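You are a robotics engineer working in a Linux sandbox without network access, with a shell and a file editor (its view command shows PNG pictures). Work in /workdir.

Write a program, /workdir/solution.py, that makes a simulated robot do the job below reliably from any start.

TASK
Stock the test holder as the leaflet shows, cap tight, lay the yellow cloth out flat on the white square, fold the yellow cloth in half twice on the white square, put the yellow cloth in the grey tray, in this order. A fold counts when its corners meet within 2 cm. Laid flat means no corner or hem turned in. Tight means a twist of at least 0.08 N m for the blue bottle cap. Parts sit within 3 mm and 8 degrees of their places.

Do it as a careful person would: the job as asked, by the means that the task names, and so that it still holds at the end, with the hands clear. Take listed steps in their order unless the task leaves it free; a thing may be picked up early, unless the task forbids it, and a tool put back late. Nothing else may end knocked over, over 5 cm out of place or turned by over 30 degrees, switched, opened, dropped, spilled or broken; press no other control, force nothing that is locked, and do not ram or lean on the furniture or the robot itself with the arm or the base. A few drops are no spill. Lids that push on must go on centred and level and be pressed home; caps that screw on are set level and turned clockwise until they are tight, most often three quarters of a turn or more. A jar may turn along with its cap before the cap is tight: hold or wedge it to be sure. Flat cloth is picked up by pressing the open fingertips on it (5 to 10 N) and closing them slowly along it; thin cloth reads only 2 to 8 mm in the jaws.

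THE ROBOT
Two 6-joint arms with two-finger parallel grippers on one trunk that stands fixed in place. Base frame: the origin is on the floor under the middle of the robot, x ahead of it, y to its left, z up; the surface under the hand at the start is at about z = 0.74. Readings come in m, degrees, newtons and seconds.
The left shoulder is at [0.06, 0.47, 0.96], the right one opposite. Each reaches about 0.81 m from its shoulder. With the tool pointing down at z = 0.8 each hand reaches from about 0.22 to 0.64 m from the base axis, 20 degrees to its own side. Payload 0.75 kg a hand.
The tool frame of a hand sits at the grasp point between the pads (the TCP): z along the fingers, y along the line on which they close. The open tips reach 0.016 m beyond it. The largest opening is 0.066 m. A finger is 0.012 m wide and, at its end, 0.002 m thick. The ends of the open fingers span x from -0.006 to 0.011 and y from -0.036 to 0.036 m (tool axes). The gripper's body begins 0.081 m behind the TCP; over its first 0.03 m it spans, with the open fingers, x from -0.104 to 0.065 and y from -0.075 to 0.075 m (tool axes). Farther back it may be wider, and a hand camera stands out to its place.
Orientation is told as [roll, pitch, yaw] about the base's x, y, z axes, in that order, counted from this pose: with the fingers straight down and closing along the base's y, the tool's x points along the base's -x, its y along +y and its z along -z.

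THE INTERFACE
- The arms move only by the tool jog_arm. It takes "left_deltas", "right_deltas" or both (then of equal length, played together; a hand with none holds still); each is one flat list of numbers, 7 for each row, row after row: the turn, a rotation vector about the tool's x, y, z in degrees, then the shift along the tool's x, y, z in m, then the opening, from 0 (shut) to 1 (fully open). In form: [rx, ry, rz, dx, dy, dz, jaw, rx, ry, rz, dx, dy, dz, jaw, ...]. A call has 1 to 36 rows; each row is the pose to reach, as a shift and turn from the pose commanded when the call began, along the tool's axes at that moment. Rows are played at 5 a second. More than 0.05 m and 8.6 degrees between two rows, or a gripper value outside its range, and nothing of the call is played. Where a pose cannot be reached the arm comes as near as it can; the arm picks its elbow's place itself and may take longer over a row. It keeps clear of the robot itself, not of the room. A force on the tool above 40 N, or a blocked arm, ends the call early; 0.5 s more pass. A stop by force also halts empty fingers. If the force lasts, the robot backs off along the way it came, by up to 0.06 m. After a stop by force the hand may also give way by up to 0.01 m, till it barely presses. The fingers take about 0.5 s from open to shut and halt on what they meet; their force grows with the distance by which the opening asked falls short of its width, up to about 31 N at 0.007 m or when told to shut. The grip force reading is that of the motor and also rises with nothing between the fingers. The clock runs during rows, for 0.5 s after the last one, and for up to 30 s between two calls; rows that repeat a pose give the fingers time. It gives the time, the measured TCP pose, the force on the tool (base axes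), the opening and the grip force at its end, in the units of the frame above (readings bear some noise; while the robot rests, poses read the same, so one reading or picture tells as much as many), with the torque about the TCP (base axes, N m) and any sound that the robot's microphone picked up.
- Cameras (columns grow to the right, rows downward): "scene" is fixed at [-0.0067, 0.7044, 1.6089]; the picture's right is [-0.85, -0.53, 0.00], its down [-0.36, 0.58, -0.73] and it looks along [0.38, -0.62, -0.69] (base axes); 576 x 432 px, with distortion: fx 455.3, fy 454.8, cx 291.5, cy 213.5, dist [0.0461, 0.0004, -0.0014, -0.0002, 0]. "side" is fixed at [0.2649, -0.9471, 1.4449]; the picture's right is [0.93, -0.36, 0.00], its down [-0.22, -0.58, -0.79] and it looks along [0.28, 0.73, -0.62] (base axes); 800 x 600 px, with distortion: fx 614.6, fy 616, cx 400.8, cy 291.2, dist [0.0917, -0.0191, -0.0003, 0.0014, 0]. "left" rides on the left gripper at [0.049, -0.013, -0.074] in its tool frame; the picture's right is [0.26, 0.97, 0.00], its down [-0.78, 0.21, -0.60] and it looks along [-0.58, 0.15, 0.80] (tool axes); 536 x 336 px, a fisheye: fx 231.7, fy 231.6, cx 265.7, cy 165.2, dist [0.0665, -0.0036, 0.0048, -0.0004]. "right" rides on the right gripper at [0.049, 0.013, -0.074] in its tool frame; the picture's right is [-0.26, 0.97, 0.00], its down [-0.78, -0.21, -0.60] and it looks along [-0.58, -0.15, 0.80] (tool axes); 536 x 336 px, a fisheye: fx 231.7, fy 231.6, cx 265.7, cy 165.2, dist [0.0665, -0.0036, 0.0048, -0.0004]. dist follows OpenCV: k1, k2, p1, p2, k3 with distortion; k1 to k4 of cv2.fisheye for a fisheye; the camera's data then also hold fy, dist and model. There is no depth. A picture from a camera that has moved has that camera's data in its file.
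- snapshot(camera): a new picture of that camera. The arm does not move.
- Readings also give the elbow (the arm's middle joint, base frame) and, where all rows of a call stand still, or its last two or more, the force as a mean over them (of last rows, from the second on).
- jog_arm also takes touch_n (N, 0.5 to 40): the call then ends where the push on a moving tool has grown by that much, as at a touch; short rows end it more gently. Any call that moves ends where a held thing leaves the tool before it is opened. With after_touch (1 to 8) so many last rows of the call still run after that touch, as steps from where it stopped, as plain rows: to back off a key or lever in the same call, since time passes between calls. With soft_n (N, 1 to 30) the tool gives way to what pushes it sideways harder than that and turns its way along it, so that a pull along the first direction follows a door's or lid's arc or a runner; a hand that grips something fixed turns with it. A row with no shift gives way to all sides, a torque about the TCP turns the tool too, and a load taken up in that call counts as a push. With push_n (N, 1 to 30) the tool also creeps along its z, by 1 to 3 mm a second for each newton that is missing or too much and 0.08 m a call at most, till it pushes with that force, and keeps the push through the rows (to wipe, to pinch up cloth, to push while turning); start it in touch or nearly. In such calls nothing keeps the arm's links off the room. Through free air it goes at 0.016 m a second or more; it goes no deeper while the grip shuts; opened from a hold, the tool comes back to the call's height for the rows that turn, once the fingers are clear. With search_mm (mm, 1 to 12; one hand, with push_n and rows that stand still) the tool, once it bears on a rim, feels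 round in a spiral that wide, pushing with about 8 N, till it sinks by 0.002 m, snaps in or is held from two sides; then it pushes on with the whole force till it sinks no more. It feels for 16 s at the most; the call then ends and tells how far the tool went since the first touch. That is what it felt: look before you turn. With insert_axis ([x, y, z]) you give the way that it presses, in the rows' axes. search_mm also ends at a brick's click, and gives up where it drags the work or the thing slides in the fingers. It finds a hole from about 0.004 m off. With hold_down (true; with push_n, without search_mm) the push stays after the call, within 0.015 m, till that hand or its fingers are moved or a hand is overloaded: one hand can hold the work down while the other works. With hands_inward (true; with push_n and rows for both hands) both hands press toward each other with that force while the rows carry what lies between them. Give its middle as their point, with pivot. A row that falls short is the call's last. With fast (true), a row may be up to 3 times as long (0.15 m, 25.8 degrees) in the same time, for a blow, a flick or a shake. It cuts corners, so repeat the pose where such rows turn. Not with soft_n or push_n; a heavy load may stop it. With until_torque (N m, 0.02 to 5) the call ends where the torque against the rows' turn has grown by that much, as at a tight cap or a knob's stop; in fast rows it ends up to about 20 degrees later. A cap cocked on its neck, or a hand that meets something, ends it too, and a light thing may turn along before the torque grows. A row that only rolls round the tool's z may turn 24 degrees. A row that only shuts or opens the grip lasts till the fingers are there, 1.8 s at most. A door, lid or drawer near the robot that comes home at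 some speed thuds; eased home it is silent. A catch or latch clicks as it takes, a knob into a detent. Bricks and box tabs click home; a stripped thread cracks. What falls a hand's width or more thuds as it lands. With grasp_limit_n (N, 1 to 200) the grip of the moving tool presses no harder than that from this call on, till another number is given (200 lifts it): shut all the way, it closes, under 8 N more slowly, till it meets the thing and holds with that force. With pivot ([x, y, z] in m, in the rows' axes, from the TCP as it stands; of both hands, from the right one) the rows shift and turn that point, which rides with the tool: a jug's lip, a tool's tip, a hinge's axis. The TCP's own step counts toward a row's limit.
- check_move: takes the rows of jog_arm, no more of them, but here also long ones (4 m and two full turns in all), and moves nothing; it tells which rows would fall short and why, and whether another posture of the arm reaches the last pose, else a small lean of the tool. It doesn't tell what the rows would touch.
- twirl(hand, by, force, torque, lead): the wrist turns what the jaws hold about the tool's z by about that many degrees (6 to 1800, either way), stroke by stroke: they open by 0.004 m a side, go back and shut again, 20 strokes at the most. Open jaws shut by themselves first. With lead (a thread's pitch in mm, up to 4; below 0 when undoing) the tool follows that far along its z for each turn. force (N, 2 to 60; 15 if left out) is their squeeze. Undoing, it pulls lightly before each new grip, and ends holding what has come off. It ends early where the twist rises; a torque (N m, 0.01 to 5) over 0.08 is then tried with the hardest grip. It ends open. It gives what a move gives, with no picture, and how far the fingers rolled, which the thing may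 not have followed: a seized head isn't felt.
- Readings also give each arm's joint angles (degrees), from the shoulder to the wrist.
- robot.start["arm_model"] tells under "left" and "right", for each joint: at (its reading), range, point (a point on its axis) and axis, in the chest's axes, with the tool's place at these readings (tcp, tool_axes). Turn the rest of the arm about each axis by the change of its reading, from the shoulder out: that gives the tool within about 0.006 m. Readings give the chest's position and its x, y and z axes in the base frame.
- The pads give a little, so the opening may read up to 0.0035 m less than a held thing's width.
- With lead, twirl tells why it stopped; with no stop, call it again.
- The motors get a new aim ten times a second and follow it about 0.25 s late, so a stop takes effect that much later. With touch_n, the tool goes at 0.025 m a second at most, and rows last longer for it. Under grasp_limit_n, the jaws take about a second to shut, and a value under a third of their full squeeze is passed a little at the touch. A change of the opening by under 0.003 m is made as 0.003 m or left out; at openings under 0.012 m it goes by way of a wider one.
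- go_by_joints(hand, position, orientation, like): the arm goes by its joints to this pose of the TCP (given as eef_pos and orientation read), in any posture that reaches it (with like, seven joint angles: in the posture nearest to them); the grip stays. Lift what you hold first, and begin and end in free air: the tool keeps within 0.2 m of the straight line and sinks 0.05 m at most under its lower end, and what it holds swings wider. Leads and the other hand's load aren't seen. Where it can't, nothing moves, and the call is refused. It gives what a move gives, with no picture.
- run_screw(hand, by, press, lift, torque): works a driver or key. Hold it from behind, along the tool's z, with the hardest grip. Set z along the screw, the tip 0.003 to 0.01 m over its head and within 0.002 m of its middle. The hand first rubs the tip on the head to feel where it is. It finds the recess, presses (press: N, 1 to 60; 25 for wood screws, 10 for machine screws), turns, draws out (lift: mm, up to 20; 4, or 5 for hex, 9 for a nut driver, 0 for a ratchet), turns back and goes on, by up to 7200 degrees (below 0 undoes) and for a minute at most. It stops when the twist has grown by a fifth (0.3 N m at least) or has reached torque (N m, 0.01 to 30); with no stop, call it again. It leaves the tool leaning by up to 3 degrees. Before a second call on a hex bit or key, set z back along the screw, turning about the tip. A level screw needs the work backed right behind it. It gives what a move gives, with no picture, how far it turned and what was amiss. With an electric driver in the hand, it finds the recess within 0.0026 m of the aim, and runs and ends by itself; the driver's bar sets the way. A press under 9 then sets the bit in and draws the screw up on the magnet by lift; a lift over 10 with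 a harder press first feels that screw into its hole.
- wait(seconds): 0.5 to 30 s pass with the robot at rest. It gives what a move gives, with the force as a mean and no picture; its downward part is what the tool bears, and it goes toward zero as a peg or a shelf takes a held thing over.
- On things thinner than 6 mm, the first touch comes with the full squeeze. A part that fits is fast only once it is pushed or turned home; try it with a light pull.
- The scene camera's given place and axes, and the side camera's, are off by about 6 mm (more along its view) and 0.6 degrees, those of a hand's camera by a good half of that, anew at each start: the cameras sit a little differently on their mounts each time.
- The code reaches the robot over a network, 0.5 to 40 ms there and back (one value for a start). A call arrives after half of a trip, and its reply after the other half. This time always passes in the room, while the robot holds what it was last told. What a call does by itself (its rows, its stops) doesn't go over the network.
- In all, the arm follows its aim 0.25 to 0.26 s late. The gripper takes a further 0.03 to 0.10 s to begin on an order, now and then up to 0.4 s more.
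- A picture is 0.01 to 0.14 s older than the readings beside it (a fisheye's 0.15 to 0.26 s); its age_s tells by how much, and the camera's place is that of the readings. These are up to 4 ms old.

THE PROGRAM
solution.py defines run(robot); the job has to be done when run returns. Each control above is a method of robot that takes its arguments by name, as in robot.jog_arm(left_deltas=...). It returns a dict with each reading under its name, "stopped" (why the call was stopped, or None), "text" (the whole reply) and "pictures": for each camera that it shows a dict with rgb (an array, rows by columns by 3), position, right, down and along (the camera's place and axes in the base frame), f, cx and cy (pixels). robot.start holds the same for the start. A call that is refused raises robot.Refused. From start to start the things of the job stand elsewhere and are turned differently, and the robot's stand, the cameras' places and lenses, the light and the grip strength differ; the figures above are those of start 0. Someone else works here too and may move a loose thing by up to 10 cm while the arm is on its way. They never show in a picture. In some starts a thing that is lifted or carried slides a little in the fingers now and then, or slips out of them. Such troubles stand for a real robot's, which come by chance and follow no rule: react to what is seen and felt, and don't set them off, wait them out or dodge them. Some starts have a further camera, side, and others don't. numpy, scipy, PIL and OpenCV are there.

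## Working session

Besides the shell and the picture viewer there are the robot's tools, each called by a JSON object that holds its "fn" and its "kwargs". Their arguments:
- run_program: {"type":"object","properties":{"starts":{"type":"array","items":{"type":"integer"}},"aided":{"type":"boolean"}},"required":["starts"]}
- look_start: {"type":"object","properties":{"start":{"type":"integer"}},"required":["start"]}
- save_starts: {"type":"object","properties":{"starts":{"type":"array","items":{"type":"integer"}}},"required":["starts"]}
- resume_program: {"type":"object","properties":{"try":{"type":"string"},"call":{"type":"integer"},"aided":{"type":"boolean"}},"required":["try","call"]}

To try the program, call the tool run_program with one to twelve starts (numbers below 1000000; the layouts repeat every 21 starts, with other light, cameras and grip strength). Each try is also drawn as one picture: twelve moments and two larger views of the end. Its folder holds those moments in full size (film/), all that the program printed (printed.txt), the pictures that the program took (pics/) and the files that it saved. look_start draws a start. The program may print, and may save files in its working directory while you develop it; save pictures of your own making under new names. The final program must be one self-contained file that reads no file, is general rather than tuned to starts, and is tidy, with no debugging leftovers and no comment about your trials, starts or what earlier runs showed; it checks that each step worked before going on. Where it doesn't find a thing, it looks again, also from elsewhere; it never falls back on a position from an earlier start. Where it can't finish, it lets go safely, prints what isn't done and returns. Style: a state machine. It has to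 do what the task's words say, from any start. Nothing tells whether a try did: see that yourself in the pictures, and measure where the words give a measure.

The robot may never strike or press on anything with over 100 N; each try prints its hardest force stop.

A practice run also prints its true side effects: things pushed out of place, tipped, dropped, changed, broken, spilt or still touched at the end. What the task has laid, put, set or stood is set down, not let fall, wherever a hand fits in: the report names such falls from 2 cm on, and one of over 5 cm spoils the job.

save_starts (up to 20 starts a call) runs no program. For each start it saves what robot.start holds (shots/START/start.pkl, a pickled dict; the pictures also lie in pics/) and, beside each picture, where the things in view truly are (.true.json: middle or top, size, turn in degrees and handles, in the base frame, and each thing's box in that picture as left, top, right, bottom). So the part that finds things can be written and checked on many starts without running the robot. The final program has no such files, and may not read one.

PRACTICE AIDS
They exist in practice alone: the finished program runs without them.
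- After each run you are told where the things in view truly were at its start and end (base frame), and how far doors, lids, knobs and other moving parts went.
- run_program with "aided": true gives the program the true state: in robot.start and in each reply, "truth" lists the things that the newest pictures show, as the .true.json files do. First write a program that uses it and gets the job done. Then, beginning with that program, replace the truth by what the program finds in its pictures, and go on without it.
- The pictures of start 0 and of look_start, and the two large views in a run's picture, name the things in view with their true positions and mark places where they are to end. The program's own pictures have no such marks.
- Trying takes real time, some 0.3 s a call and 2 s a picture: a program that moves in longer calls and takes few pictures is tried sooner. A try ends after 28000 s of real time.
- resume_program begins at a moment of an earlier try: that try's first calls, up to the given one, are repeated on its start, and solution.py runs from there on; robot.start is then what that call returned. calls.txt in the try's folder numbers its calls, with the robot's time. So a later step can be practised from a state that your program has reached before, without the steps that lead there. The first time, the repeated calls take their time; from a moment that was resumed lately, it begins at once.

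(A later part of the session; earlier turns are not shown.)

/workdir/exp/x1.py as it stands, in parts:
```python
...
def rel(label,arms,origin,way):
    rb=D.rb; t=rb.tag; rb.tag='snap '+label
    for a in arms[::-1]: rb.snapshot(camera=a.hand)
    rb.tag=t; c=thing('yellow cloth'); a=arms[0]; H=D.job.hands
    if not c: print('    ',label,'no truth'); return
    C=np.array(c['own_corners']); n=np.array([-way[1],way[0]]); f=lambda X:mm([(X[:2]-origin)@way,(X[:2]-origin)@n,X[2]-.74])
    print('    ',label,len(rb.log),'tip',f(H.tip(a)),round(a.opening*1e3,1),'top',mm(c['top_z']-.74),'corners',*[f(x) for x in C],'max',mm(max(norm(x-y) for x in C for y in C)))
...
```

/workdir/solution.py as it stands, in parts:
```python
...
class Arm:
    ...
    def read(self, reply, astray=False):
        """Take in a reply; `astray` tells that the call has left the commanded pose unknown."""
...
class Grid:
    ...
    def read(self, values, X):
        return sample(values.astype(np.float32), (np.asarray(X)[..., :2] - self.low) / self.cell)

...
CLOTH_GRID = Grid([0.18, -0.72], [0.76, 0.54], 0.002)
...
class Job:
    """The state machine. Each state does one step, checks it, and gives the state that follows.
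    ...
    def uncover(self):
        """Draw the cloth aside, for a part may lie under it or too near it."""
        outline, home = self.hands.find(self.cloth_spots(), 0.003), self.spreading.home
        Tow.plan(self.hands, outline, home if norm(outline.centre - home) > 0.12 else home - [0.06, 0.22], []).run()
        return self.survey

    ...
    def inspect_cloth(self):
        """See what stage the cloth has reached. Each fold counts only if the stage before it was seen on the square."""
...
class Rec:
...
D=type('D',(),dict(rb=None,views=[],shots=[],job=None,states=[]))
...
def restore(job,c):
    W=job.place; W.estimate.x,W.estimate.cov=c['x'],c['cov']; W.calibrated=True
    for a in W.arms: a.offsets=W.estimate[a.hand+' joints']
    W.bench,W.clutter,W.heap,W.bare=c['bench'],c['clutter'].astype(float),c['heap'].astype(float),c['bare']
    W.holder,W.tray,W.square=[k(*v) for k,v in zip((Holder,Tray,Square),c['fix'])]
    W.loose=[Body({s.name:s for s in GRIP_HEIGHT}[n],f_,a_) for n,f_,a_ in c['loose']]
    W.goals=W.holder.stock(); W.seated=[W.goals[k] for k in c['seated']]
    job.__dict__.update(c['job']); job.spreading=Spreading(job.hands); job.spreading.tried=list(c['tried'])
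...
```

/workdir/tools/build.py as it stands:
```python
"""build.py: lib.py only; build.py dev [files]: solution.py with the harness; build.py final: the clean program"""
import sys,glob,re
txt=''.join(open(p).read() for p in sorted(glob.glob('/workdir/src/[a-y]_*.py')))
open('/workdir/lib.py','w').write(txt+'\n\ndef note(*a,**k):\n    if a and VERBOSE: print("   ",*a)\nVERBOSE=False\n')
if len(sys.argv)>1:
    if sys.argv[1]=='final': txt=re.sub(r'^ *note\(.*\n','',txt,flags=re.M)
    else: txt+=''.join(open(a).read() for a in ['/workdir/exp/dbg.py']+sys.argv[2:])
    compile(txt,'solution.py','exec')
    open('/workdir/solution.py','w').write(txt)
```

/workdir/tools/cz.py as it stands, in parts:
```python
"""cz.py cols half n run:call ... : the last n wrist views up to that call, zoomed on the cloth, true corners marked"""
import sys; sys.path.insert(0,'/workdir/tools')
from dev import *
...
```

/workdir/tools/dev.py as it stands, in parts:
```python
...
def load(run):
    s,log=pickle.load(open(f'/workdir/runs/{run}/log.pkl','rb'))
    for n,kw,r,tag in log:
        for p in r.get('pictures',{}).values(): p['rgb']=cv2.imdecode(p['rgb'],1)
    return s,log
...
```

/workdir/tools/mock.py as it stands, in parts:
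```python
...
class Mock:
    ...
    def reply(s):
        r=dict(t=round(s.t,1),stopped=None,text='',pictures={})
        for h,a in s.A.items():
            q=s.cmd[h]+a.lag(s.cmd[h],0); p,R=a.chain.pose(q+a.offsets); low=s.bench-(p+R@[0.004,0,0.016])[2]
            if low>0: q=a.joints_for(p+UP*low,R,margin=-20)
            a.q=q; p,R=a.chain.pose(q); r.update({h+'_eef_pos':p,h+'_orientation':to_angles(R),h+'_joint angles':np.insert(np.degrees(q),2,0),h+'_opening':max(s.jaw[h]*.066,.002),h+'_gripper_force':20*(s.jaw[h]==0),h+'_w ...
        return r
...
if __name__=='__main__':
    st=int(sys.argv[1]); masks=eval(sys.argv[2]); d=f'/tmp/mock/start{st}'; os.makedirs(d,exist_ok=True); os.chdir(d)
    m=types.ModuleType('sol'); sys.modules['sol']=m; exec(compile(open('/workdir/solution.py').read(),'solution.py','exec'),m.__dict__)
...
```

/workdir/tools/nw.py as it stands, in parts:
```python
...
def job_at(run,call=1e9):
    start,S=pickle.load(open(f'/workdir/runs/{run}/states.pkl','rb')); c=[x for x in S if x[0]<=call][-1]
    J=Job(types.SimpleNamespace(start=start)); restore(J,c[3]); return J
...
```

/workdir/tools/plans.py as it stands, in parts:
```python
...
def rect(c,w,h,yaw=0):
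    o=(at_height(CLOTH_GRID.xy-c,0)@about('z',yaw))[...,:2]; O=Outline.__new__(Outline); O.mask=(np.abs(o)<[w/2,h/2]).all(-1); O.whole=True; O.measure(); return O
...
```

```bash
cd /workdir; cat > tools/mock2.py <<'E'
"""dry run of the cloth steps of solution.py on a kinematic mock: mock2.py run start"""
import sys,os,pickle,types,numpy as np
sys.path.insert(0,'/workdir/tools'); from mock import *
run,st=sys.argv[1],int(sys.argv[2]); start,S=pickle.load(open(f'/workdir/runs/{run}/states.pkl','rb')); c=S[-1][3]
os.makedirs('/tmp/mock',exist_ok=True); pickle.dump(dict(start=start,bench=c['bench'],x=c['x']),open('/workdir/cal/w999.pkl','wb'))
d=f'/tmp/mock/start{st}'; os.makedirs(d,exist_ok=True); os.chdir(d)
m=types.ModuleType('sol'); sys.modules['sol']=m; exec(compile(open('/workdir/solution.py').read(),'solution.py','exec'),m.__dict__)
rb=Mock(999,[None]); reply=rb.reply
def with_truth():
    r=reply(); r['truth']=[dict(name='yellow cloth',own_corners=[[.4,0,.74]]*4,top_z=.75,lies_open=1)]; return r
rb.reply=with_truth; m.D.rb=R=m.Rec(rb); m.D.base=0; m.D.job=J=m.Job(R); m.restore(J,c); W=J.place; W.loose=[]; W.seated=list(W.goals); J.cap_tight=True; J.folds=-1; W.find_tray=lambda:None
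aim,home=J.spreading.aim,J.spreading.home; J.spreading.tried=[]
def show(mask): rb.masks=[mask]; rb.k=0; J.cloth_at=CLOTH_GRID.xy[mask].mean(0); t=rb.t; s=J.inspect_cloth(); t1=rb.t; s(); print('  ->',s.__name__,round(t1-t),round(rb.t-t1))
show(rect(home,.19,.25)); show(rect(home-[.05,0],.226,.256)); show(rect(aim,.256,.256)); show(rect(aim-[.055,0],.128,.258)); show(rect(aim-[.055,.062],.132,.132)); show(rect(W.tray.origin[:2],.132,.132)); show(rect(W.tray.origin[:2],.132,.132)); J.cloth_at=W.tray.origin[:2]; J.uncover()
print('min gap',rb.mingap)
E
python3 tools/build.py dev exp/x1.py; python3 tools/mock2.py 045_start13 34 2>&1 | grep -v "^    true" | cut -c1-150; python3 tools/mock2.py 045_start15 22 2>&1 | grep -E "Error|File|->|gap|no stroke|Flip|Stow|hands find"| cut -c1-150;  python3 tools/mock2.py 045_start0 42 2>&1 | grep -E "Error|File|->|gap|no stroke|Flip|Stow|hands find"| cut -c1-150
```

```text
12 10.0 CLOTH None 0.73  [449, 24] 0 [190, 190, 190] [244, 244, 244] gaps [0, 0, 0, 0] sq 187 tray 602 
   Lay 0.5 [('l', [386, 136], -90), ('r', [386, -88], 90)] turn 0 way [-1.  0.]
      took 0.046 [('l', 0.002), ('r', 0.002)]
      stretch 0.225 0.328 0.002 0.002
  -> spread 10 29
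44 48.6 CLOTH None 0.89  [399, 25] 0 [226, 226, 226] [250, 250, 250] gaps [0, 0, 0, 0] sq 189 tray 605 
   Slide 0.2 [('l', [496, 134], -33)] turn 0 way 
      slid [-1.317 12.148 -0.015]
  -> spread 10 10
62 68.8 CLOTH 0 1.01  [438, 85] 0 [256, 256, 256] [250, 250, 250] gaps [0, 0, 0, 0] sq 129 tray 667 
   Fold 0.5 [('l', [438, 198], -90), ('r', [438, -28], 90)] turn 0 way [-1.  0.]
     spots [[438, 198], [438, -28]] true [[400, 0], [400, 0], [400, 0], [400, 0]]
      took 0.046 [('l', 0.002), ('r', 0.002)]
     tips [[4, -2], [4, 3]]
     hang 70 tip [67, 116, 131] 2.0 top 10 corners [-38, -85, 0] [-38, -85, 0] [-38, -85, 0] [-38, -85, 0] max 0
     landed 72 tip [-103, 116, 8] 2.0 top 10 corners [-38, -85, 0] [-38, -85, 0] [-38, -85, 0] [-38, -85, 0] max 0
     left 75 tip [-128, 115, 65] 20.0 top 10 corners [-38, -85, 0] [-38, -85, 0] [-38, -85, 0] [-38, -85, 0] max 0
  -> fold 10 19
87 97.6 CLOTH 1 0.5  [384, 84] 0 [128, 128, 128] [252, 252, 252] gaps [0, 0, 0, 0] sq 131 tray 663 
   Flip 0.3 [('l', [396, 170], 0)] turn 0 way 
   VAR 1a length 252
     down 93 tip [-242, -10, 2] 45.0 top 10 corners [-42, 4, 0] [-42, 4, 0] [-42, 4, 0] [-42, 4, 0] max 0
     26 95 tip [-226, -11, 2] 26.0 top 10 corners [-42, 4, 0] [-42, 4, 0] [-42, 4, 0] [-42, 4, 0] max 0
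     13 97 tip [-220, -11, 2] 13.0 top 10 corners [-42, 4, 0] [-42, 4, 0] [-42, 4, 0] [-42, 4, 0] max 0
     shut 100 tip [-217, -12, 2] 2.0 top 10 corners [-42, 4, 0] [-42, 4, 0] [-42, 4, 0] [-42, 4, 0] max 0
     over 103 tip [-125, -2, 66] 2.0 top 10 corners [-42, 4, 0] [-42, 4, 0] [-42, 4, 0] [-42, 4, 0] max 0
     landed 106 tip [-42, -3, 4] 2.0 top 10 corners [-42, 4, 0] [-42, 4, 0] [-42, 4, 0] [-42, 4, 0] max 0
     opened 109 tip [-37, 1, 4] 30.0 top 10 corners [-42, 4, 0] [-42, 4, 0] [-42, 4, 0] [-42, 4, 0] max 0
     released 114 tip [16, -1, 83] 30.0 top 10 corners [-42, 4, 0] [-42, 4, 0] [-42, 4, 0] [-42, 4, 0] max 0
     hover 117 tip [-63, -3, 9] 4.0 top 10 corners [-42, 4, 0] [-42, 4, 0] [-42, 4, 0] [-42, 4, 0] max 0
     spread 121 tip [-34, -7, 2] 66.0 top 10 corners [-42, 4, 0] [-42, 4, 0] [-42, 4, 0] [-42, 4, 0] max 0
     stroke0 124 tip [-34, 1, 79] 66.0 top 10 corners [-42, 4, 0] [-42, 4, 0] [-42, 4, 0] [-42, 4, 0] max 0
     hover 127 tip [-64, 29, 9] 4.0 top 10 corners [-42, 4, 0] [-42, 4, 0] [-42, 4, 0] [-42, 4, 0] max 0
     spread 131 tip [-35, 25, 2] 66.0 top 10 corners [-42, 4, 0] [-42, 4, 0] [-42, 4, 0] [-42, 4, 0] max 0
     stroke1 134 tip [-32, 36, 84] 66.0 top 10 corners [-42, 4, 0] [-42, 4, 0] [-42, 4, 0] [-42, 4, 0] max 0
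  -> fold_again 10 45
146 154.4 CLOTH 2 0.25  [384, 24] 0 [131, 131, 131] [123, 121, 125] gaps [2, 2, 0, 0] sq 129 tray 539 
   Stow 1.4 [('r', [358, 23], -90)] turn 88 way 
     rise 156 tip [15, 1, 63] 2.0 top 10 corners [42, -23, 0] [42, -23, 0] [42, -23, 0] [42, -23, 0] max 0
     carried 158 tip [-263, 8, 57] 2.0 top 10 corners [-453, 36, 0] [-453, 36, 0] [-453, 36, 0] [-453, 36, 0] max 0
     left 163 tip [40, -5, 79] 40.0 top 10 corners [-453, 36, 0] [-453, 36, 0] [-453, 36, 0] [-453, 36, 0] max 0
  -> stow 12 29
170 191.7 CLOTH 2 0.27  [360, -458] 0 [131, 131, 131] [130, 131, 131] gaps [2, 2, 0, 2] sq 613 tray 71 
STOWED 0.2
  -> check_holder 8 0
176 196.7 CLOTH 2 0.27  [362, -455] 0 [132, 132, 132] [134, 134, 134] gaps [0, 0, 0, 0] sq 611 tray 69 
   Lift -1.2 [('r', [362, -456], 3)] turn 0 way 
      took 0.046 [('r', 0.002)]
  -> spread 5 20
      took 0.046 [('r', 0.002)]
min gap 0.01741752709264563
12 10.0 CLOTH None 0.73  [447, 40] 0 [190, 190, 190] [244, 244, 244] gaps [0, 0, 0, 0] sq 369 tray 413 
  -> spread 10 29
44 48.6 CLOTH None 0.89  [397, 39] 0 [226, 226, 226] [250, 250, 250] gaps [0, 0, 0, 0] sq 373 tray 412 
  -> spread 10 12
62 71.6 CLOTH 0 1.01  [412, 267] 0 [256, 256, 256] [250, 250, 250] gaps [0, 0, 0, 2] sq 148 tray 642 
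  -> fold 11 19
87 101.2 CLOTH 1 0.51  [358, 268] 0 [128, 128, 128] [253, 251, 253] gaps [2, 2, 0, 0] sq 147 tray 632 
   Flip 0.4 [('l', [370, 354], 0)] turn 0 way 
  -> fold_again 10 43
145 156.5 CLOTH 2 0.25  [358, 204] 0 [131, 131, 131] [123, 123, 123] gaps [2, 0, 2, 2] sq 145 tray 506 
   Stow 4.0 [('r', [332, 188], 90)] turn 84 way 
  -> stow 12 27
174 194.9 CLOTH 2 0.24  [365, -236] 0 [129, 129, 129] [119, 119, 117] gaps [0, 0, 2, 2] sq 583 tray 71 
  -> check_holder 11 0
186 204.9 CLOTH 2 0.26  [366, -236] 0 [132, 132, 132] [127, 127, 127] gaps [0, 0, 2, 2] sq 587 tray 71 
  -> spread 10 20
min gap 0.020036218542821407
12 10.0 CLOTH None 0.73  [449, -24] 0 [190, 190, 190] [244, 244, 244] gaps [0, 0, 0, 0] sq 187 tray 584 
  -> spread 10 28
44 48.0 CLOTH None 0.89  [399, -23] 0 [226, 226, 226] [250, 250, 250] gaps [0, 0, 0, 0] sq 193 tray 599 
  -> spread 10 10
62 68.8 CLOTH 0 1.01  [478, 37] 0 [256, 256, 256] [250, 250, 250] gaps [0, 0, 0, 0] sq 130 tray 648 
  -> fold 10 19
87 97.6 CLOTH 1 0.5  [424, 36] 0 [128, 128, 128] [252, 252, 252] gaps [0, 0, 0, 0] sq 131 tray 647 
   Flip 0.7 [('l', [436, 122], 0)] turn -25 way 
  -> fold_again 10 44
145 152.9 CLOTH 2 0.26  [424, -25] 0 [131, 131, 131] [124, 126, 125] gaps [0, 2, 2, 0] sq 129 tray 524 
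   Stow 1.5 [('r', [399, -25], -90)] turn 99 way 
  -> stow 12 30
168 189.9 CLOTH 2 0.27  [400, -494] 0 [132, 132, 132] [130, 131, 130] gaps [2, 0, 0, 2] sq 601 tray 79 
  -> check_holder 6 0
174 194.9 CLOTH 2 0.27  [402, -491] 0 [132, 132, 132] [134, 134, 134] gaps [0, 0, 0, 0] sq 599 tray 77 
  -> spread 5 20
min gap 0.01708046796410964
```

{"fn": "run_program", "kwargs": {"starts": [38,41,42,51,34,89,59,62,22,29,23,39], "aided": true}}

```text
start 38: the program ran to its end; ended at 709 s after 471 calls; force stops 0; side effects: none; picture: runs/046_start38/film.png
truly, at the start (base frame, m): cleaner bottle middle [0.572, -0.107, 0.776], turned 79.0 degrees; black loupe middle [0.518, -0.3, 0.755], turned -3.0 degrees; orange brush middle [0.579, -0.196, 0.745], turned -164.0 degrees; green test cell middle [0.571, -0.294, 0.765], turned 42.0 degrees; green test cell middle [0.657, -0.187, 0.765], turned -159.0 degrees; green test cell middle [0.662, -0.395, 0.765], turned -113.0 degrees; blue bottle cap middle [0.62, -0.387, 0.747], turned -159.0 degrees; yellow cloth middle [0.33, -0.18, 0.76], its own corners [[0.309, -0.111, 0.741], [0.261, -0.184, 0.741], [0.305, -0.255, 0.741], [0.412, -0.165, 0.74]], 26% lying open; white square top [0.435, 0.09, 0.74], turned -90.0 degrees; grey tray top [0.341, -0.456, 0.743], turned -91.0 degrees; grey tray middle [0.341, -0.456, 0.751], turned -91.0 degrees; green safe speaker middle [0.347, -0.586, 0.756], turned -90.0 degrees; silver power switch middle [0.305, -0.586, 0.757], turned -90.0 degrees; green safe speaker middle [0.347, -0.622, 0.756], turned -90.0 degrees; silver power switch middle [0.305, -0.622, 0.757], turned -90.0 degrees; white parts board middle [0.325, -0.64, 0.747], turned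 -90.0 degrees
truly, at the end (base frame, m): cleaner bottle middle [0.572, -0.108, 0.776], turned 80.0 degrees; black loupe middle [0.518, -0.3, 0.755], turned -3.0 degrees; orange brush middle [0.579, -0.196, 0.745], turned -164.0 degrees; green test cell middle [0.571, -0.294, 0.765], turned 42.0 degrees; green test cell middle [0.657, -0.187, 0.765], turned -159.0 degrees; green test cell middle [0.662, -0.395, 0.765], turned -113.0 degrees; blue bottle cap middle [0.62, -0.387, 0.747], turned -159.0 degrees; yellow cloth middle [0.465, 0.036, 0.749], its own corners [[0.452, -0.069, 0.754], [0.391, 0.092, 0.741], [0.37, 0.064, 0.741], [0.556, 0.03, 0.744]], 31% lying open; white square top [0.435, 0.09, 0.74], turned -90.0 degrees; grey tray top [0.341, -0.456, 0.743], turned -91.0 degrees; blue t-shirt middle [0.505, 0.417, 0.757], its own corners (two of the hem, then the upper outer ends) [[0.35, 0.239, 0.767], [0.602, 0.361, 0.796], [0.644, 0.41, 0.799], [0.304, 0.541, 0.744]], the middle of its top edge [0.587, 0.537, 0.757], 30% lying open; grey tray middle [0.341, -0.456, 0.751], turned -91.0 degrees

start 41: the program ran to its end; ended at 637 s after 445 calls; force stops 0; side effects: none; picture: runs/046_start41/film.png
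truly, at the start (base frame, m): cleaner bottle middle [0.651, -0.262, 0.776], turned 111.0 degrees; black loupe middle [0.642, -0.42, 0.755], turned -36.0 degrees; orange brush middle [0.651, -0.118, 0.745], turned -173.0 degrees; green test cell middle [0.54, -0.139, 0.765], turned 113.0 degrees; green test cell middle [0.542, -0.196, 0.765], turned 35.0 degrees; green test cell middle [0.524, -0.287, 0.765], turned -71.0 degrees; blue bottle cap middle [0.574, -0.263, 0.747], turned -92.0 degrees; yellow cloth middle [0.343, -0.18, 0.758], its own corners [[0.353, -0.098, 0.741], [0.293, -0.173, 0.741], [0.294, -0.266, 0.741], [0.431, -0.177, 0.741]], 28% lying open; white square top [0.435, 0.09, 0.74], turned -90.0 degrees; grey tray top [0.346, -0.416, 0.743], turned -87.0 degrees; grey tray middle [0.346, -0.416, 0.751], turned -87.0 degrees; silver power switch middle [0.305, -0.586, 0.757], turned -90.0 degrees; green safe speaker middle [0.347, -0.586, 0.756], turned -90.0 degrees; silver power switch middle [0.305, -0.622, 0.757], turned -90.0 degrees; green safe speaker middle [0.347, -0.622, 0.756], turned -90.0 degrees
truly, at the end (base frame, m): cleaner bottle middle [0.651, -0.262, 0.776], turned 111.0 degrees; black loupe middle [0.642, -0.42, 0.755], turned -36.0 degrees; orange brush middle [0.651, -0.118, 0.745], turned -173.0 degrees; green test cell middle [0.54, -0.139, 0.765], turned 113.0 degrees; green test cell middle [0.542, -0.196, 0.765], turned 35.0 degrees; green test cell middle [0.524, -0.287, 0.765], turned -71.0 degrees; blue bottle cap middle [0.574, -0.263, 0.747], turned -92.0 degrees; yellow cloth middle [0.371, 0.018, 0.743], its own corners [[0.476, -0.1, 0.741], [0.346, -0.122, 0.744], [0.38, 0.132, 0.742], [0.462, 0.154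, 0.749]], 66% lying open; white square top [0.435, 0.09, 0.74], turned -90.0 degrees; grey tray top [0.346, -0.416, 0.743], turned -87.0 degrees; grey tray middle [0.346, -0.416, 0.751], turned -87.0 degrees; blue t-shirt middle [0.505, 0.417, 0.757], its own corners (two of the hem, then the upper outer ends) [[0.35, 0.239, 0.767], [0.602, 0.361, 0.796], [0.644, 0.41, 0.799], [0.304, 0.541, 0.744]], the middle of its top edge [0.587, 0.537, 0.757], 30% lying open

start 42: the program ran to its end; ended at 684 s after 473 calls; force stops 0; side effects: none; picture: runs/046_start42/film.png
truly, at the start (base frame, m): cleaner bottle middle [0.593, -0.317, 0.776], turned -40.0 degrees; black loupe middle [0.453, -0.145, 0.755], turned -119.0 degrees; orange brush middle [0.541, -0.136, 0.745], turned 144.0 degrees; green test cell middle [0.695, -0.495, 0.765], turned -111.0 degrees; green test cell middle [0.622, -0.463, 0.765], turned 171.0 degrees; green test cell middle [0.623, -0.372, 0.765], turned 175.0 degrees; blue bottle cap middle [0.637, -0.125, 0.747], turned -19.0 degrees; yellow cloth middle [0.479, -0.274, 0.762], its own corners [[0.45, -0.193, 0.741], [0.409, -0.285, 0.741], [0.429, -0.374, 0.742], [0.56, -0.272, 0.741]], 30% lying open; white square top [0.485, 0.04, 0.74], turned -90.0 degrees; grey tray top [0.405, -0.491, 0.743], turned -81.0 degrees; grey tray middle [0.405, -0.491, 0.751], turned -81.0 degrees; silver power switch middle [0.355, -0.636, 0.757], turned -90.0 degrees; green safe speaker middle [0.397, -0.636, 0.756], turned -90.0 degrees; silver power switch middle [0.355, -0.672, 0.757], turned -90.0 degrees; green safe speaker middle [0.397, -0.672, 0.756], turned -90.0 degrees; white parts board middle [0.375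, -0.69, 0.747], turned -90.0 degrees
truly, at the end (base frame, m): cleaner bottle middle [0.593, -0.317, 0.776], turned -40.0 degrees; black loupe middle [0.463, -0.161, 0.755], turned -155.0 degrees; orange brush middle [0.606, -0.157, 0.745], turned -38.0 degrees; green test cell middle [0.695, -0.495, 0.765], turned -111.0 degrees; green test cell middle [0.622, -0.463, 0.765], turned 171.0 degrees; green test cell middle [0.623, -0.372, 0.765], turned 175.0 degrees; blue bottle cap middle [0.646, -0.134, 0.747], turned -12.0 degrees; yellow cloth middle [0.441, -0.014, 0.749], its own corners [[0.337, -0.111, 0.742], [0.541, -0.077, 0.741], [0.444, 0.03, 0.743], [0.304, 0.001, 0.741]], 58% lying open; white square top [0.485, 0.04, 0.74], turned -90.0 degrees; grey tray top [0.405, -0.491, 0.743], turned -81.0 degrees; blue t-shirt middle [0.555, 0.368, 0.757], its own corners (two of the hem, then the upper outer ends) [[0.388, 0.192, 0.765], [0.652, 0.311, 0.796], [0.694, 0.36, 0.799], [0.354, 0.491, 0.744]], the middle of its top edge [0.637, 0.487, 0.757], 30% lying open; grey tray middle [0.405, -0.491, 0.751], turned -81.0 degrees

start 51: the program ran to its end; ended at 363 s after 355 calls; force stops 0; side effects: none; picture: runs/046_start51/film.png
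truly, at the start (base frame, m): cleaner bottle middle [0.559, -0.221, 0.776], turned 163.0 degrees; black loupe middle [0.621, 0.003, 0.755], turned -69.0 degrees; orange brush middle [0.639, -0.094, 0.745], turned 164.0 degrees; green test cell middle [0.58, -0.318, 0.765], turned 53.0 degrees; green test cell middle [0.538, -0.13, 0.765], turned 150.0 degrees; green test cell middle [0.666, -0.165, 0.765], turned -96.0 degrees; blue bottle cap middle [0.671, -0.452, 0.747], turned -171.0 degrees; yellow cloth middle [0.414, -0.223, 0.757], its own corners [[0.374, -0.148, 0.741], [0.335, -0.24, 0.748], [0.38, -0.318, 0.746], [0.501, -0.217, 0.741]], 31% lying open; white square top [0.435, 0.09, 0.74], turned -90.0 degrees; grey tray top [0.357, -0.426, 0.743], turned -83.0 degrees; folded blue t-shirt middle [0.454, 0.736, 0.769], turned -89.0 degrees; folded blue t-shirt middle [0.459, 0.742, 0.75], turned -91.0 degrees; blue t-shirt middle [0.505, 0.417, 0.757], its own corners (two of the hem, then the upper outer ends) [[0.35, 0.239, 0.767], [0.602, 0.361, 0.796], [0.644, 0.41, 0.799], [0.304, 0.541, 0.744]], the middle of its top edge [0.587, 0.537, 0.757], 30% lying open; grey tray middle [0.357, -0.426, 0.751], turned -83.0 degrees; yellow box middle [0.7, 0.645, 0.752], turned -86.0 degrees; silver power switch middle [0.305, -0.586, 0.757], turned -90.0 degrees
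truly, at the end (base frame, m): cleaner bottle middle [0.559, -0.221, 0.776], turned 163.0 degrees; black loupe middle [0.621, 0.003, 0.755], turned -69.0 degrees; orange brush middle [0.639, -0.094, 0.745], turned 164.0 degrees; green test cell middle [0.58, -0.318, 0.765], turned 53.0 degrees; green test cell middle [0.538, -0.13, 0.765], turned 150.0 degrees; green test cell middle [0.666, -0.165, 0.765], turned -96.0 degrees; blue bottle cap middle [0.671, -0.452, 0.747], turned -171.0 degrees; yellow cloth middle [0.414, -0.223, 0.757], its own corners [[0.374, -0.148, 0.741], [0.335, -0.24, 0.748], [0.38, -0.318, 0.746], [0.501, -0.217, 0.741]], 31% lying open; white square top [0.435, 0.09, 0.74], turned -90.0 degrees; grey tray top [0.357, -0.426, 0.743], turned -83.0 degrees; blue t-shirt middle [0.505, 0.417, 0.757], its own corners (two of the hem, then the upper outer ends) [[0.35, 0.239, 0.767], [0.602, 0.361, 0.796], [0.644, 0.41, 0.799], [0.304, 0.541, 0.744]], the middle of its top edge [0.587, 0.537, 0.757], 30% lying open; folded blue t-shirt middle [0.454, 0.736, 0.769], turned -89.0 degrees; folded blue t-shirt middle [0.459, 0.742, 0.75], turned -91.0 degrees; leaflet middle [0.805, -0.23, 0.873], turned -88.0 degrees; grey tray middle [0.357, -0.426, 0.751], turned -83.0 degrees; yellow box middle [0.7, 0.645, 0.752], turned -86.0 degrees

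start 34: the program ran to its end; ended at 743 s after 499 calls; force stops 1, the hardest at 40 N; side effects: none; picture: runs/046_start34/film.png
truly, at the start (base frame, m): cleaner bottle middle [0.643, -0.404, 0.776], turned -37.0 degrees; black loupe middle [0.618, 0.021, 0.755], turned 108.0 degrees; orange brush middle [0.621, -0.13, 0.745], turned 144.0 degrees; green test cell middle [0.505, -0.318, 0.765], turned -17.0 degrees; green test cell middle [0.553, -0.302, 0.765], turned -105.0 degrees; green test cell middle [0.499, -0.147, 0.765], turned 49.0 degrees; blue bottle cap middle [0.439, -0.139, 0.747], turned -59.0 degrees; yellow cloth middle [0.326, -0.176, 0.756], its own corners [[0.301, -0.089, 0.741], [0.253, -0.193, 0.745], [0.298, -0.258, 0.741], [0.417, -0.181, 0.74]], 28% lying open; white square top [0.435, 0.09, 0.74], turned -90.0 degrees; grey tray top [0.359, -0.455, 0.743], turned -92.0 degrees; grey tray middle [0.359, -0.455, 0.751], turned -92.0 degrees; green safe speaker middle [0.347, -0.586, 0.756], turned -90.0 degrees; silver power switch middle [0.305, -0.586, 0.757], turned -90.0 degrees; green safe speaker middle [0.347, -0.622, 0.756], turned -90.0 degrees; silver power switch middle [0.305, -0.622, 0.757], turned -90.0 degrees; green safe speaker middle [0.347, -0.658, 0.756], turned -90.0 degrees
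truly, at the end (base frame, m): cleaner bottle middle [0.643, -0.404, 0.776], turned -37.0 degrees; black loupe middle [0.618, 0.021, 0.755], turned 108.0 degrees; orange brush middle [0.637, -0.141, 0.745], turned -35.0 degrees; green test cell middle [0.505, -0.318, 0.765], turned -17.0 degrees; green test cell middle [0.553, -0.302, 0.765], turned -105.0 degrees; green test cell middle [0.499, -0.148, 0.765], turned 48.0 degrees; blue bottle cap middle [0.458, -0.161, 0.747], turned -146.0 degrees; yellow cloth middle [0.383, 0.0, 0.744], its own corners [[0.437, -0.053, 0.741], [0.443, -0.075, 0.743], [0.439, -0.07, 0.744], [0.44, -0.048, 0.741]], 28% lying open; white square top [0.435, 0.09, 0.74], turned -90.0 degrees; grey tray top [0.359, -0.455, 0.743], turned -92.0 degrees; grey tray middle [0.359, -0.455, 0.751], turned -92.0 degrees; blue t-shirt middle [0.505, 0.417, 0.757], its own corners (two of the hem, then the upper outer ends) [[0.35, 0.239, 0.767], [0.602, 0.361, 0.796], [0.644, 0.41, 0.799], [0.304, 0.541, 0.744]], the middle of its top edge [0.587, 0.537, 0.757], 30% lying open

start 89: the program ran to its end; ended at 707 s after 482 calls; force stops 0; side effects: none; picture: runs/046_start89/film.png
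truly, at the start (base frame, m): cleaner bottle middle [0.637, -0.376, 0.776], turned -72.0 degrees; black loupe middle [0.616, -0.499, 0.755], turned 135.0 degrees; orange brush middle [0.564, -0.127, 0.745], turned -179.0 degrees; green test cell middle [0.54, -0.357, 0.765], turned 7.0 degrees; green test cell middle [0.657, -0.323, 0.765], turned 22.0 degrees; green test cell middle [0.514, -0.209, 0.765], turned 102.0 degrees; blue bottle cap middle [0.66, -0.197, 0.747], turned -155.0 degrees; yellow cloth middle [0.39, -0.141, 0.76], its own corners [[0.358, -0.048, 0.741], [0.304, -0.153, 0.748], [0.351, -0.224, 0.741], [0.462, -0.125, 0.741]], 32% lying open; white square top [0.435, 0.09, 0.74], turned -90.0 degrees; grey tray top [0.355, -0.458, 0.743], turned -93.0 degrees; grey tray middle [0.355, -0.458, 0.751], turned -93.0 degrees; green safe speaker middle [0.347, -0.586, 0.756], turned -90.0 degrees; silver power switch middle [0.305, -0.586, 0.757], turned -90.0 degrees; green safe speaker middle [0.347, -0.622, 0.756], turned -90.0 degrees; silver power switch middle [0.305, -0.622, 0.757], turned -90.0 degrees; green safe speaker middle [0.347, -0.658, 0.756], turned -90.0 degrees
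truly, at the end (base frame, m): cleaner bottle middle [0.637, -0.376, 0.776], turned -72.0 degrees; black loupe middle [0.616, -0.499, 0.755], turned 135.0 degrees; orange brush middle [0.602, -0.129, 0.745], turned -179.0 degrees; green test cell middle [0.54, -0.357, 0.765], turned 7.0 degrees; green test cell middle [0.657, -0.323, 0.765], turned 22.0 degrees; green test cell middle [0.514, -0.209, 0.765], turned 102.0 degrees; blue bottle cap middle [0.66, -0.197, 0.747], turned -155.0 degrees; yellow cloth middle [0.464, -0.064, 0.743], its own corners [[0.598, -0.187, 0.741], [0.554, 0.054, 0.754], [0.335, 0.062, 0.741], [0.344, -0.188, 0.743]], 93% lying open; white square top [0.435, 0.09, 0.74], turned -90.0 degrees; grey tray top [0.355, -0.458, 0.743], turned -93.0 degrees; grey tray middle [0.355, -0.458, 0.751], turned -93.0 degrees; blue t-shirt middle [0.505, 0.417, 0.757], its own corners (two of the hem, then the upper outer ends) [[0.35, 0.239, 0.767], [0.602, 0.361, 0.796], [0.644, 0.41, 0.799], [0.304, 0.541, 0.744]], the middle of its top edge [0.587, 0.537, 0.757], 30% lying open; green safe speaker middle [0.347, -0.586, 0.756], turned -90.0 degrees; silver power switch middle [0.305, -0.586, 0.757], turned -90.0 degrees; green safe speaker middle [0.347, -0.622, 0.756], turned -90.0 degrees

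start 59: the program ran to its end; ended at 709 s after 480 calls; force stops 0; side effects: none; picture: runs/046_start59/film.png
truly, at the start (base frame, m): cleaner bottle middle [0.572, -0.107, 0.776], turned 79.0 degrees; black loupe middle [0.518, -0.3, 0.755], turned -3.0 degrees; orange brush middle [0.579, -0.196, 0.745], turned -164.0 degrees; green test cell middle [0.571, -0.294, 0.765], turned 42.0 degrees; green test cell middle [0.657, -0.187, 0.765], turned -159.0 degrees; green test cell middle [0.662, -0.395, 0.765], turned -113.0 degrees; blue bottle cap middle [0.62, -0.387, 0.747], turned -159.0 degrees; yellow cloth middle [0.33, -0.18, 0.76], its own corners [[0.309, -0.111, 0.741], [0.261, -0.184, 0.741], [0.305, -0.255, 0.741], [0.412, -0.165, 0.74]], 26% lying open; white square top [0.435, 0.09, 0.74], turned -90.0 degrees; grey tray top [0.341, -0.456, 0.743], turned -91.0 degrees; grey tray middle [0.341, -0.456, 0.751], turned -91.0 degrees; green safe speaker middle [0.347, -0.586, 0.756], turned -90.0 degrees; silver power switch middle [0.305, -0.586, 0.757], turned -90.0 degrees; green safe speaker middle [0.347, -0.622, 0.756], turned -90.0 degrees; silver power switch middle [0.305, -0.622, 0.757], turned -90.0 degrees; white parts board middle [0.325, -0.64, 0.747], turned -90.0 degrees
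truly, at the end (base frame, m): cleaner bottle middle [0.624, -0.109, 0.757], turned 88.0 degrees; black loupe middle [0.518, -0.3, 0.755], turned -3.0 degrees; orange brush middle [0.579, -0.196, 0.745], turned -164.0 degrees; green test cell middle [0.571, -0.294, 0.765], turned 42.0 degrees; green test cell middle [0.657, -0.187, 0.765], turned -159.0 degrees; green test cell middle [0.662, -0.395, 0.765], turned -113.0 degrees; blue bottle cap middle [0.62, -0.387, 0.747], turned -159.0 degrees; yellow cloth middle [0.381, 0.023, 0.741], its own corners [[0.248, -0.104, 0.741], [0.255, 0.154, 0.741], [0.509, 0.143, 0.741], [0.501, -0.098, 0.757]], 100% lying open; white square top [0.435, 0.09, 0.74], turned -90.0 degrees; grey tray top [0.341, -0.456, 0.743], turned -91.0 degrees; blue t-shirt middle [0.505, 0.417, 0.757], its own corners (two of the hem, then the upper outer ends) [[0.35, 0.239, 0.767], [0.602, 0.361, 0.796], [0.644, 0.41, 0.799], [0.304, 0.541, 0.744]], the middle of its top edge [0.587, 0.537, 0.757], 30% lying open; grey tray middle [0.341, -0.456, 0.751], turned -91.0 degrees

start 62: the program ran to its end; ended at 723 s after 526 calls; force stops 0; side effects: none; picture: runs/046_start62/film.png
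truly, at the start (base frame, m): cleaner bottle middle [0.651, -0.262, 0.776], turned 111.0 degrees; black loupe middle [0.642, -0.42, 0.755], turned -36.0 degrees; orange brush middle [0.651, -0.118, 0.745], turned -173.0 degrees; green test cell middle [0.54, -0.139, 0.765], turned 113.0 degrees; green test cell middle [0.542, -0.196, 0.765], turned 35.0 degrees; green test cell middle [0.524, -0.287, 0.765], turned -71.0 degrees; blue bottle cap middle [0.574, -0.263, 0.747], turned -92.0 degrees; yellow cloth middle [0.343, -0.18, 0.758], its own corners [[0.353, -0.098, 0.741], [0.293, -0.173, 0.741], [0.294, -0.266, 0.741], [0.431, -0.177, 0.741]], 28% lying open; white square top [0.435, 0.09, 0.74], turned -90.0 degrees; grey tray top [0.346, -0.416, 0.743], turned -87.0 degrees; grey tray middle [0.346, -0.416, 0.751], turned -87.0 degrees; silver power switch middle [0.305, -0.586, 0.757], turned -90.0 degrees; green safe speaker middle [0.347, -0.586, 0.756], turned -90.0 degrees; silver power switch middle [0.305, -0.622, 0.757], turned -90.0 degrees; green safe speaker middle [0.347, -0.622, 0.756], turned -90.0 degrees; white parts board middle [0.325, -0.64, 0.747], turned -90.0 degrees
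truly, at the end (base frame, m): cleaner bottle middle [0.651, -0.262, 0.776], turned 111.0 degrees; black loupe middle [0.642, -0.42, 0.755], turned -36.0 degrees; orange brush middle [0.651, -0.118, 0.745], turned -173.0 degrees; green test cell middle [0.54, -0.139, 0.765], turned 113.0 degrees; green test cell middle [0.542, -0.196, 0.765], turned 35.0 degrees; green test cell middle [0.524, -0.287, 0.765], turned -71.0 degrees; blue bottle cap middle [0.574, -0.263, 0.747], turned -92.0 degrees; yellow cloth middle [0.391, -0.008, 0.744], its own corners [[0.449, -0.09, 0.751], [0.445, -0.042, 0.741], [0.448, -0.043, 0.742], [0.454, -0.084, 0.751]], 29% lying open; white square top [0.435, 0.09, 0.74], turned -90.0 degrees; grey tray top [0.346, -0.416, 0.743], turned -87.0 degrees; grey tray middle [0.346, -0.416, 0.751], turned -87.0 degrees; blue t-shirt middle [0.505, 0.417, 0.757], its own corners (two of the hem, then the upper outer ends) [[0.35, 0.239, 0.767], [0.602, 0.361, 0.796], [0.644, 0.41, 0.799], [0.304, 0.541, 0.744]], the middle of its top edge [0.587, 0.537, 0.757], 30% lying open

start 22: the program ran to its end; ended at 975 s after 665 calls; force stops 0; side effects: none; picture: runs/046_start22/film.png
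truly, at the start (base frame, m): cleaner bottle middle [0.586, -0.096, 0.776], turned -33.0 degrees; black loupe middle [0.498, -0.082, 0.755], turned -76.0 degrees; orange brush middle [0.658, 0.141, 0.745], turned 175.0 degrees; green test cell middle [0.593, -0.278, 0.765], turned -64.0 degrees; green test cell middle [0.562, 0.115, 0.765], turned 105.0 degrees; green test cell middle [0.65, -0.166, 0.765], turned -7.0 degrees; blue bottle cap middle [0.578, -0.014, 0.747], turned 134.0 degrees; yellow cloth middle [0.405, 0.03, 0.759], its own corners [[0.364, 0.095, 0.741], [0.334, 0.008, 0.752], [0.403, -0.068, 0.741], [0.49, 0.043, 0.741]], 28% lying open; white square top [0.435, 0.29, 0.74], turned -90.0 degrees; grey tray top [0.363, -0.223, 0.743], turned -88.0 degrees; bare safe cover middle [0.355, -0.765, 0.749], turned -90.0 degrees; bare safe cover middle [0.355, -0.61, 0.749], turned -90.0 degrees; silver power switch middle [0.305, -0.494, 0.757], turned -90.0 degrees; green safe speaker middle [0.347, -0.494, 0.756], turned -90.0 degrees; silver power switch middle [0.305, -0.458, 0.757], turned -90.0 degrees; green safe speaker middle [0.347, -0.458, 0.756], turned -90.0 degrees
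truly, at the end (base frame, m): cleaner bottle middle [0.531, -0.193, 0.782], turned 109.0 degrees; black loupe middle [0.537, -0.24, 0.761], turned 134.0 degrees; orange brush middle [0.502, -0.241, 0.794], turned -6.0 degrees; green test cell middle [0.509, -0.275, 0.771], turned 17.0 degrees; green test cell middle [0.509, -0.309, 0.771], turned 35.0 degrees; green test cell middle [0.541, -0.291, 0.771], turned 72.0 degrees; blue bottle cap middle [0.531, -0.193, 0.815], turned -22.0 degrees; yellow cloth middle [0.416, 0.246, 0.742], its own corners [[0.545, 0.371, 0.745], [0.294, 0.376, 0.741], [0.286, 0.119, 0.741], [0.533, 0.12, 0.741]], 99% lying open; white square top [0.435, 0.29, 0.74], turned -90.0 degrees; grey tray top [0.363, -0.223, 0.743], turned -88.0 degrees; blue t-shirt middle [0.505, 0.618, 0.757], its own corners (two of the hem, then the upper outer ends) [[0.349, 0.439, 0.767], [0.602, 0.561, 0.796], [0.644, 0.611, 0.799], [0.304, 0.741, 0.744]], the middle of its top edge [0.587, 0.737, 0.757], 30% lying open; grey tray middle [0.363, -0.223, 0.751], turned -88.0 degrees

start 29: the program ran to its end; ended at 626 s after 525 calls; force stops 0; side effects: none; picture: runs/046_start29/film.png
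truly, at the start (base frame, m): cleaner bottle middle [0.558, -0.158, 0.776], turned 9.0 degrees; black loupe middle [0.626, -0.383, 0.755], turned 43.0 degrees; orange brush middle [0.614, 0.062, 0.745], turned 151.0 degrees; green test cell middle [0.592, -0.101, 0.765], turned -90.0 degrees; green test cell middle [0.627, -0.273, 0.765], turned 44.0 degrees; green test cell middle [0.508, -0.202, 0.765], turned -108.0 degrees; blue bottle cap middle [0.619, -0.219, 0.747], turned 4.0 degrees; yellow cloth middle [0.371, -0.04, 0.764], its own corners [[0.355, 0.029, 0.741], [0.305, -0.061, 0.741], [0.345, -0.109, 0.746], [0.435, -0.011, 0.741]], 25% lying open; white square top [0.435, 0.19, 0.74], turned -90.0 degrees; grey tray top [0.369, -0.341, 0.743], turned -89.0 degrees; grey tray middle [0.369, -0.341, 0.751], turned -89.0 degrees; silver power switch middle [0.305, -0.486, 0.757], turned -90.0 degrees; green safe speaker middle [0.347, -0.486, 0.756], turned -90.0 degrees; silver power switch middle [0.305, -0.522, 0.757], turned -90.0 degrees; green safe speaker middle [0.347, -0.522, 0.756], turned -90.0 degrees; white parts board middle [0.325, -0.54, 0.747], turned -90.0 degrees
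truly, at the end (base frame, m): cleaner bottle middle [0.531, -0.293, 0.782], turned -148.0 degrees; black loupe middle [0.538, -0.341, 0.761], turned -17.0 degrees; orange brush middle [0.657, 0.053, 0.745], turned 171.0 degrees; green test cell middle [0.592, -0.101, 0.765], turned -90.0 degrees; green test cell middle [0.627, -0.273, 0.765], turned 44.0 degrees; green test cell middle [0.508, -0.202, 0.765], turned -108.0 degrees; blue bottle cap middle [0.531, -0.293, 0.815], turned 163.0 degrees; yellow cloth middle [0.371, -0.04, 0.764], its own corners [[0.355, 0.029, 0.741], [0.305, -0.061, 0.741], [0.345, -0.109, 0.746], [0.435, -0.011, 0.741]], 25% lying open; white square top [0.435, 0.19, 0.74], turned -90.0 degrees; grey tray top [0.369, -0.341, 0.743], turned -89.0 degrees; blue t-shirt middle [0.505, 0.517, 0.757], its own corners (two of the hem, then the upper outer ends) [[0.35, 0.339, 0.767], [0.602, 0.461, 0.796], [0.644, 0.51, 0.799], [0.304, 0.641, 0.744]], the middle of its top edge [0.587, 0.637, 0.757], 30% lying open; leaflet middle [0.787, -0.122, 0.873], turned -91.0 degrees; grey tray middle [0.369, -0.341, 0.751], turned -89.0 degrees; folded blue t-shirt middle [0.454, 0.836, 0.769], turned -89.0 degrees; folded blue t-shirt middle [0.459, 0.842, 0.75], turned -91.0 degrees

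start 23: the program ran to its end; ended at 827 s after 584 calls; force stops 0; side effects: none; picture: runs/046_start23/film.png
truly, at the start (base frame, m): cleaner bottle middle [0.612, -0.317, 0.776], turned 20.0 degrees; black loupe middle [0.719, -0.291, 0.755], turned 46.0 degrees; orange brush middle [0.652, -0.107, 0.745], turned 159.0 degrees; green test cell middle [0.715, -0.377, 0.765], turned -28.0 degrees; green test cell middle [0.64, -0.222, 0.765], turned -161.0 degrees; green test cell middle [0.668, -0.452, 0.765], turned 160.0 degrees; blue bottle cap middle [0.504, -0.081, 0.747], turned -51.0 degrees; yellow cloth middle [0.432, -0.211, 0.761], its own corners [[0.395, -0.139, 0.741], [0.36, -0.226, 0.741], [0.415, -0.286, 0.742], [0.481, -0.215, 0.747]], 27% lying open; white square top [0.485, 0.09, 0.74], turned -90.0 degrees; grey tray top [0.409, -0.452, 0.743], turned -85.0 degrees; grey tray middle [0.409, -0.452, 0.751], turned -85.0 degrees; silver power switch middle [0.355, -0.586, 0.757], turned -90.0 degrees; green safe speaker middle [0.397, -0.586, 0.756], turned -90.0 degrees
truly, at the end (base frame, m): cleaner bottle middle [0.581, -0.393, 0.782], turned -41.0 degrees; black loupe middle [0.588, -0.441, 0.761], turned 47.0 degrees; orange brush middle [0.551, -0.441, 0.794], turned -71.0 degrees; green test cell middle [0.591, -0.49, 0.771], turned -119.0 degrees; green test cell middle [0.559, -0.509, 0.771], turned -101.0 degrees; green test cell middle [0.559, -0.476, 0.771], turned -69.0 degrees; blue bottle cap middle [0.581, -0.393, 0.815], turned 118.0 degrees; yellow cloth middle [0.424, -0.437, 0.755], its own corners [[0.489, -0.416, 0.767], [0.476, -0.389, 0.745], [0.489, -0.406, 0.75], [0.49, -0.413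, 0.768]], 20% lying open; white square top [0.485, 0.09, 0.74], turned -90.0 degrees; grey tray top [0.409, -0.452, 0.743], turned -85.0 degrees; silver power switch middle [0.355, -0.658, 0.757], turned -90.0 degrees; silver power switch middle [0.355, -0.622, 0.757], turned -90.0 degrees; silver power switch middle [0.355, -0.694, 0.757], turned -90.0 degrees; silver power switch middle [0.355, -0.586, 0.757], turned -90.0 degrees; green safe speaker middle [0.397, -0.658, 0.756], turned -90.0 degrees; green safe speaker middle [0.397, -0.622, 0.756], turned -90.0 degrees

start 39: the program ran to its end; ended at 814 s after 566 calls; force stops 0; side effects: none; picture: runs/046_start39/film.png
truly, at the start (base frame, m): cleaner bottle middle [0.423, -0.111, 0.776], turned -80.0 degrees; black loupe middle [0.596, -0.335, 0.755], turned -140.0 degrees; orange brush middle [0.666, -0.169, 0.745], turned 165.0 degrees; green test cell middle [0.593, -0.194, 0.765], turned 135.0 degrees; green test cell middle [0.661, -0.248, 0.765], turned -134.0 degrees; green test cell middle [0.576, -0.157, 0.765], turned 48.0 degrees; blue bottle cap middle [0.549, -0.276, 0.747], turned 136.0 degrees; yellow cloth middle [0.358, -0.22, 0.757], its own corners [[0.351, -0.138, 0.741], [0.29, -0.207, 0.741], [0.312, -0.292, 0.741], [0.442, -0.264, 0.741]], 29% lying open; white square top [0.435, 0.09, 0.74], turned -90.0 degrees; grey tray top [0.348, -0.413, 0.743], turned -88.0 degrees; grey tray middle [0.348, -0.413, 0.751], turned -88.0 degrees; green safe speaker middle [0.347, -0.586, 0.756], turned -90.0 degrees; silver power switch middle [0.305, -0.586, 0.757], turned -90.0 degrees; green safe speaker middle [0.347, -0.622, 0.756], turned -90.0 degrees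; silver power switch middle [0.305, -0.622, 0.757], turned -90.0 degrees; green safe speaker middle [0.347, -0.658, 0.756], turned -90.0 degrees
truly, at the end (base frame, m): cleaner bottle middle [0.531, -0.393, 0.782], turned 102.0 degrees; black loupe middle [0.537, -0.441, 0.761], turned 130.0 degrees; orange brush middle [0.501, -0.441, 0.794], turned 135.0 degrees; green test cell middle [0.54, -0.491, 0.771], turned -15.0 degrees; green test cell middle [0.509, -0.474, 0.771], turned 21.0 degrees; green test cell middle [0.509, -0.51, 0.771], turned 149.0 degrees; blue bottle cap middle [0.531, -0.393, 0.815], turned 157.0 degrees; yellow cloth middle [0.401, -0.012, 0.746], its own corners [[0.461, 0.006, 0.742], [0.446, -0.042, 0.741], [0.442, -0.055, 0.741], [0.444, -0.094, 0.741]], 28% lying open; white square top [0.435, 0.09, 0.74], turned -90.0 degrees; grey tray top [0.348, -0.413, 0.743], turned -88.0 degrees; grey tray middle [0.348, -0.413, 0.751], turned -88.0 degrees; blue t-shirt middle [0.505, 0.417, 0.757], its own corners (two of the hem, then the upper outer ends) [[0.35, 0.239, 0.767], [0.602, 0.361, 0.796], [0.644, 0.41, 0.799], [0.304, 0.541, 0.744]], the middle of its top edge [0.587, 0.537, 0.757], 30% lying open
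```

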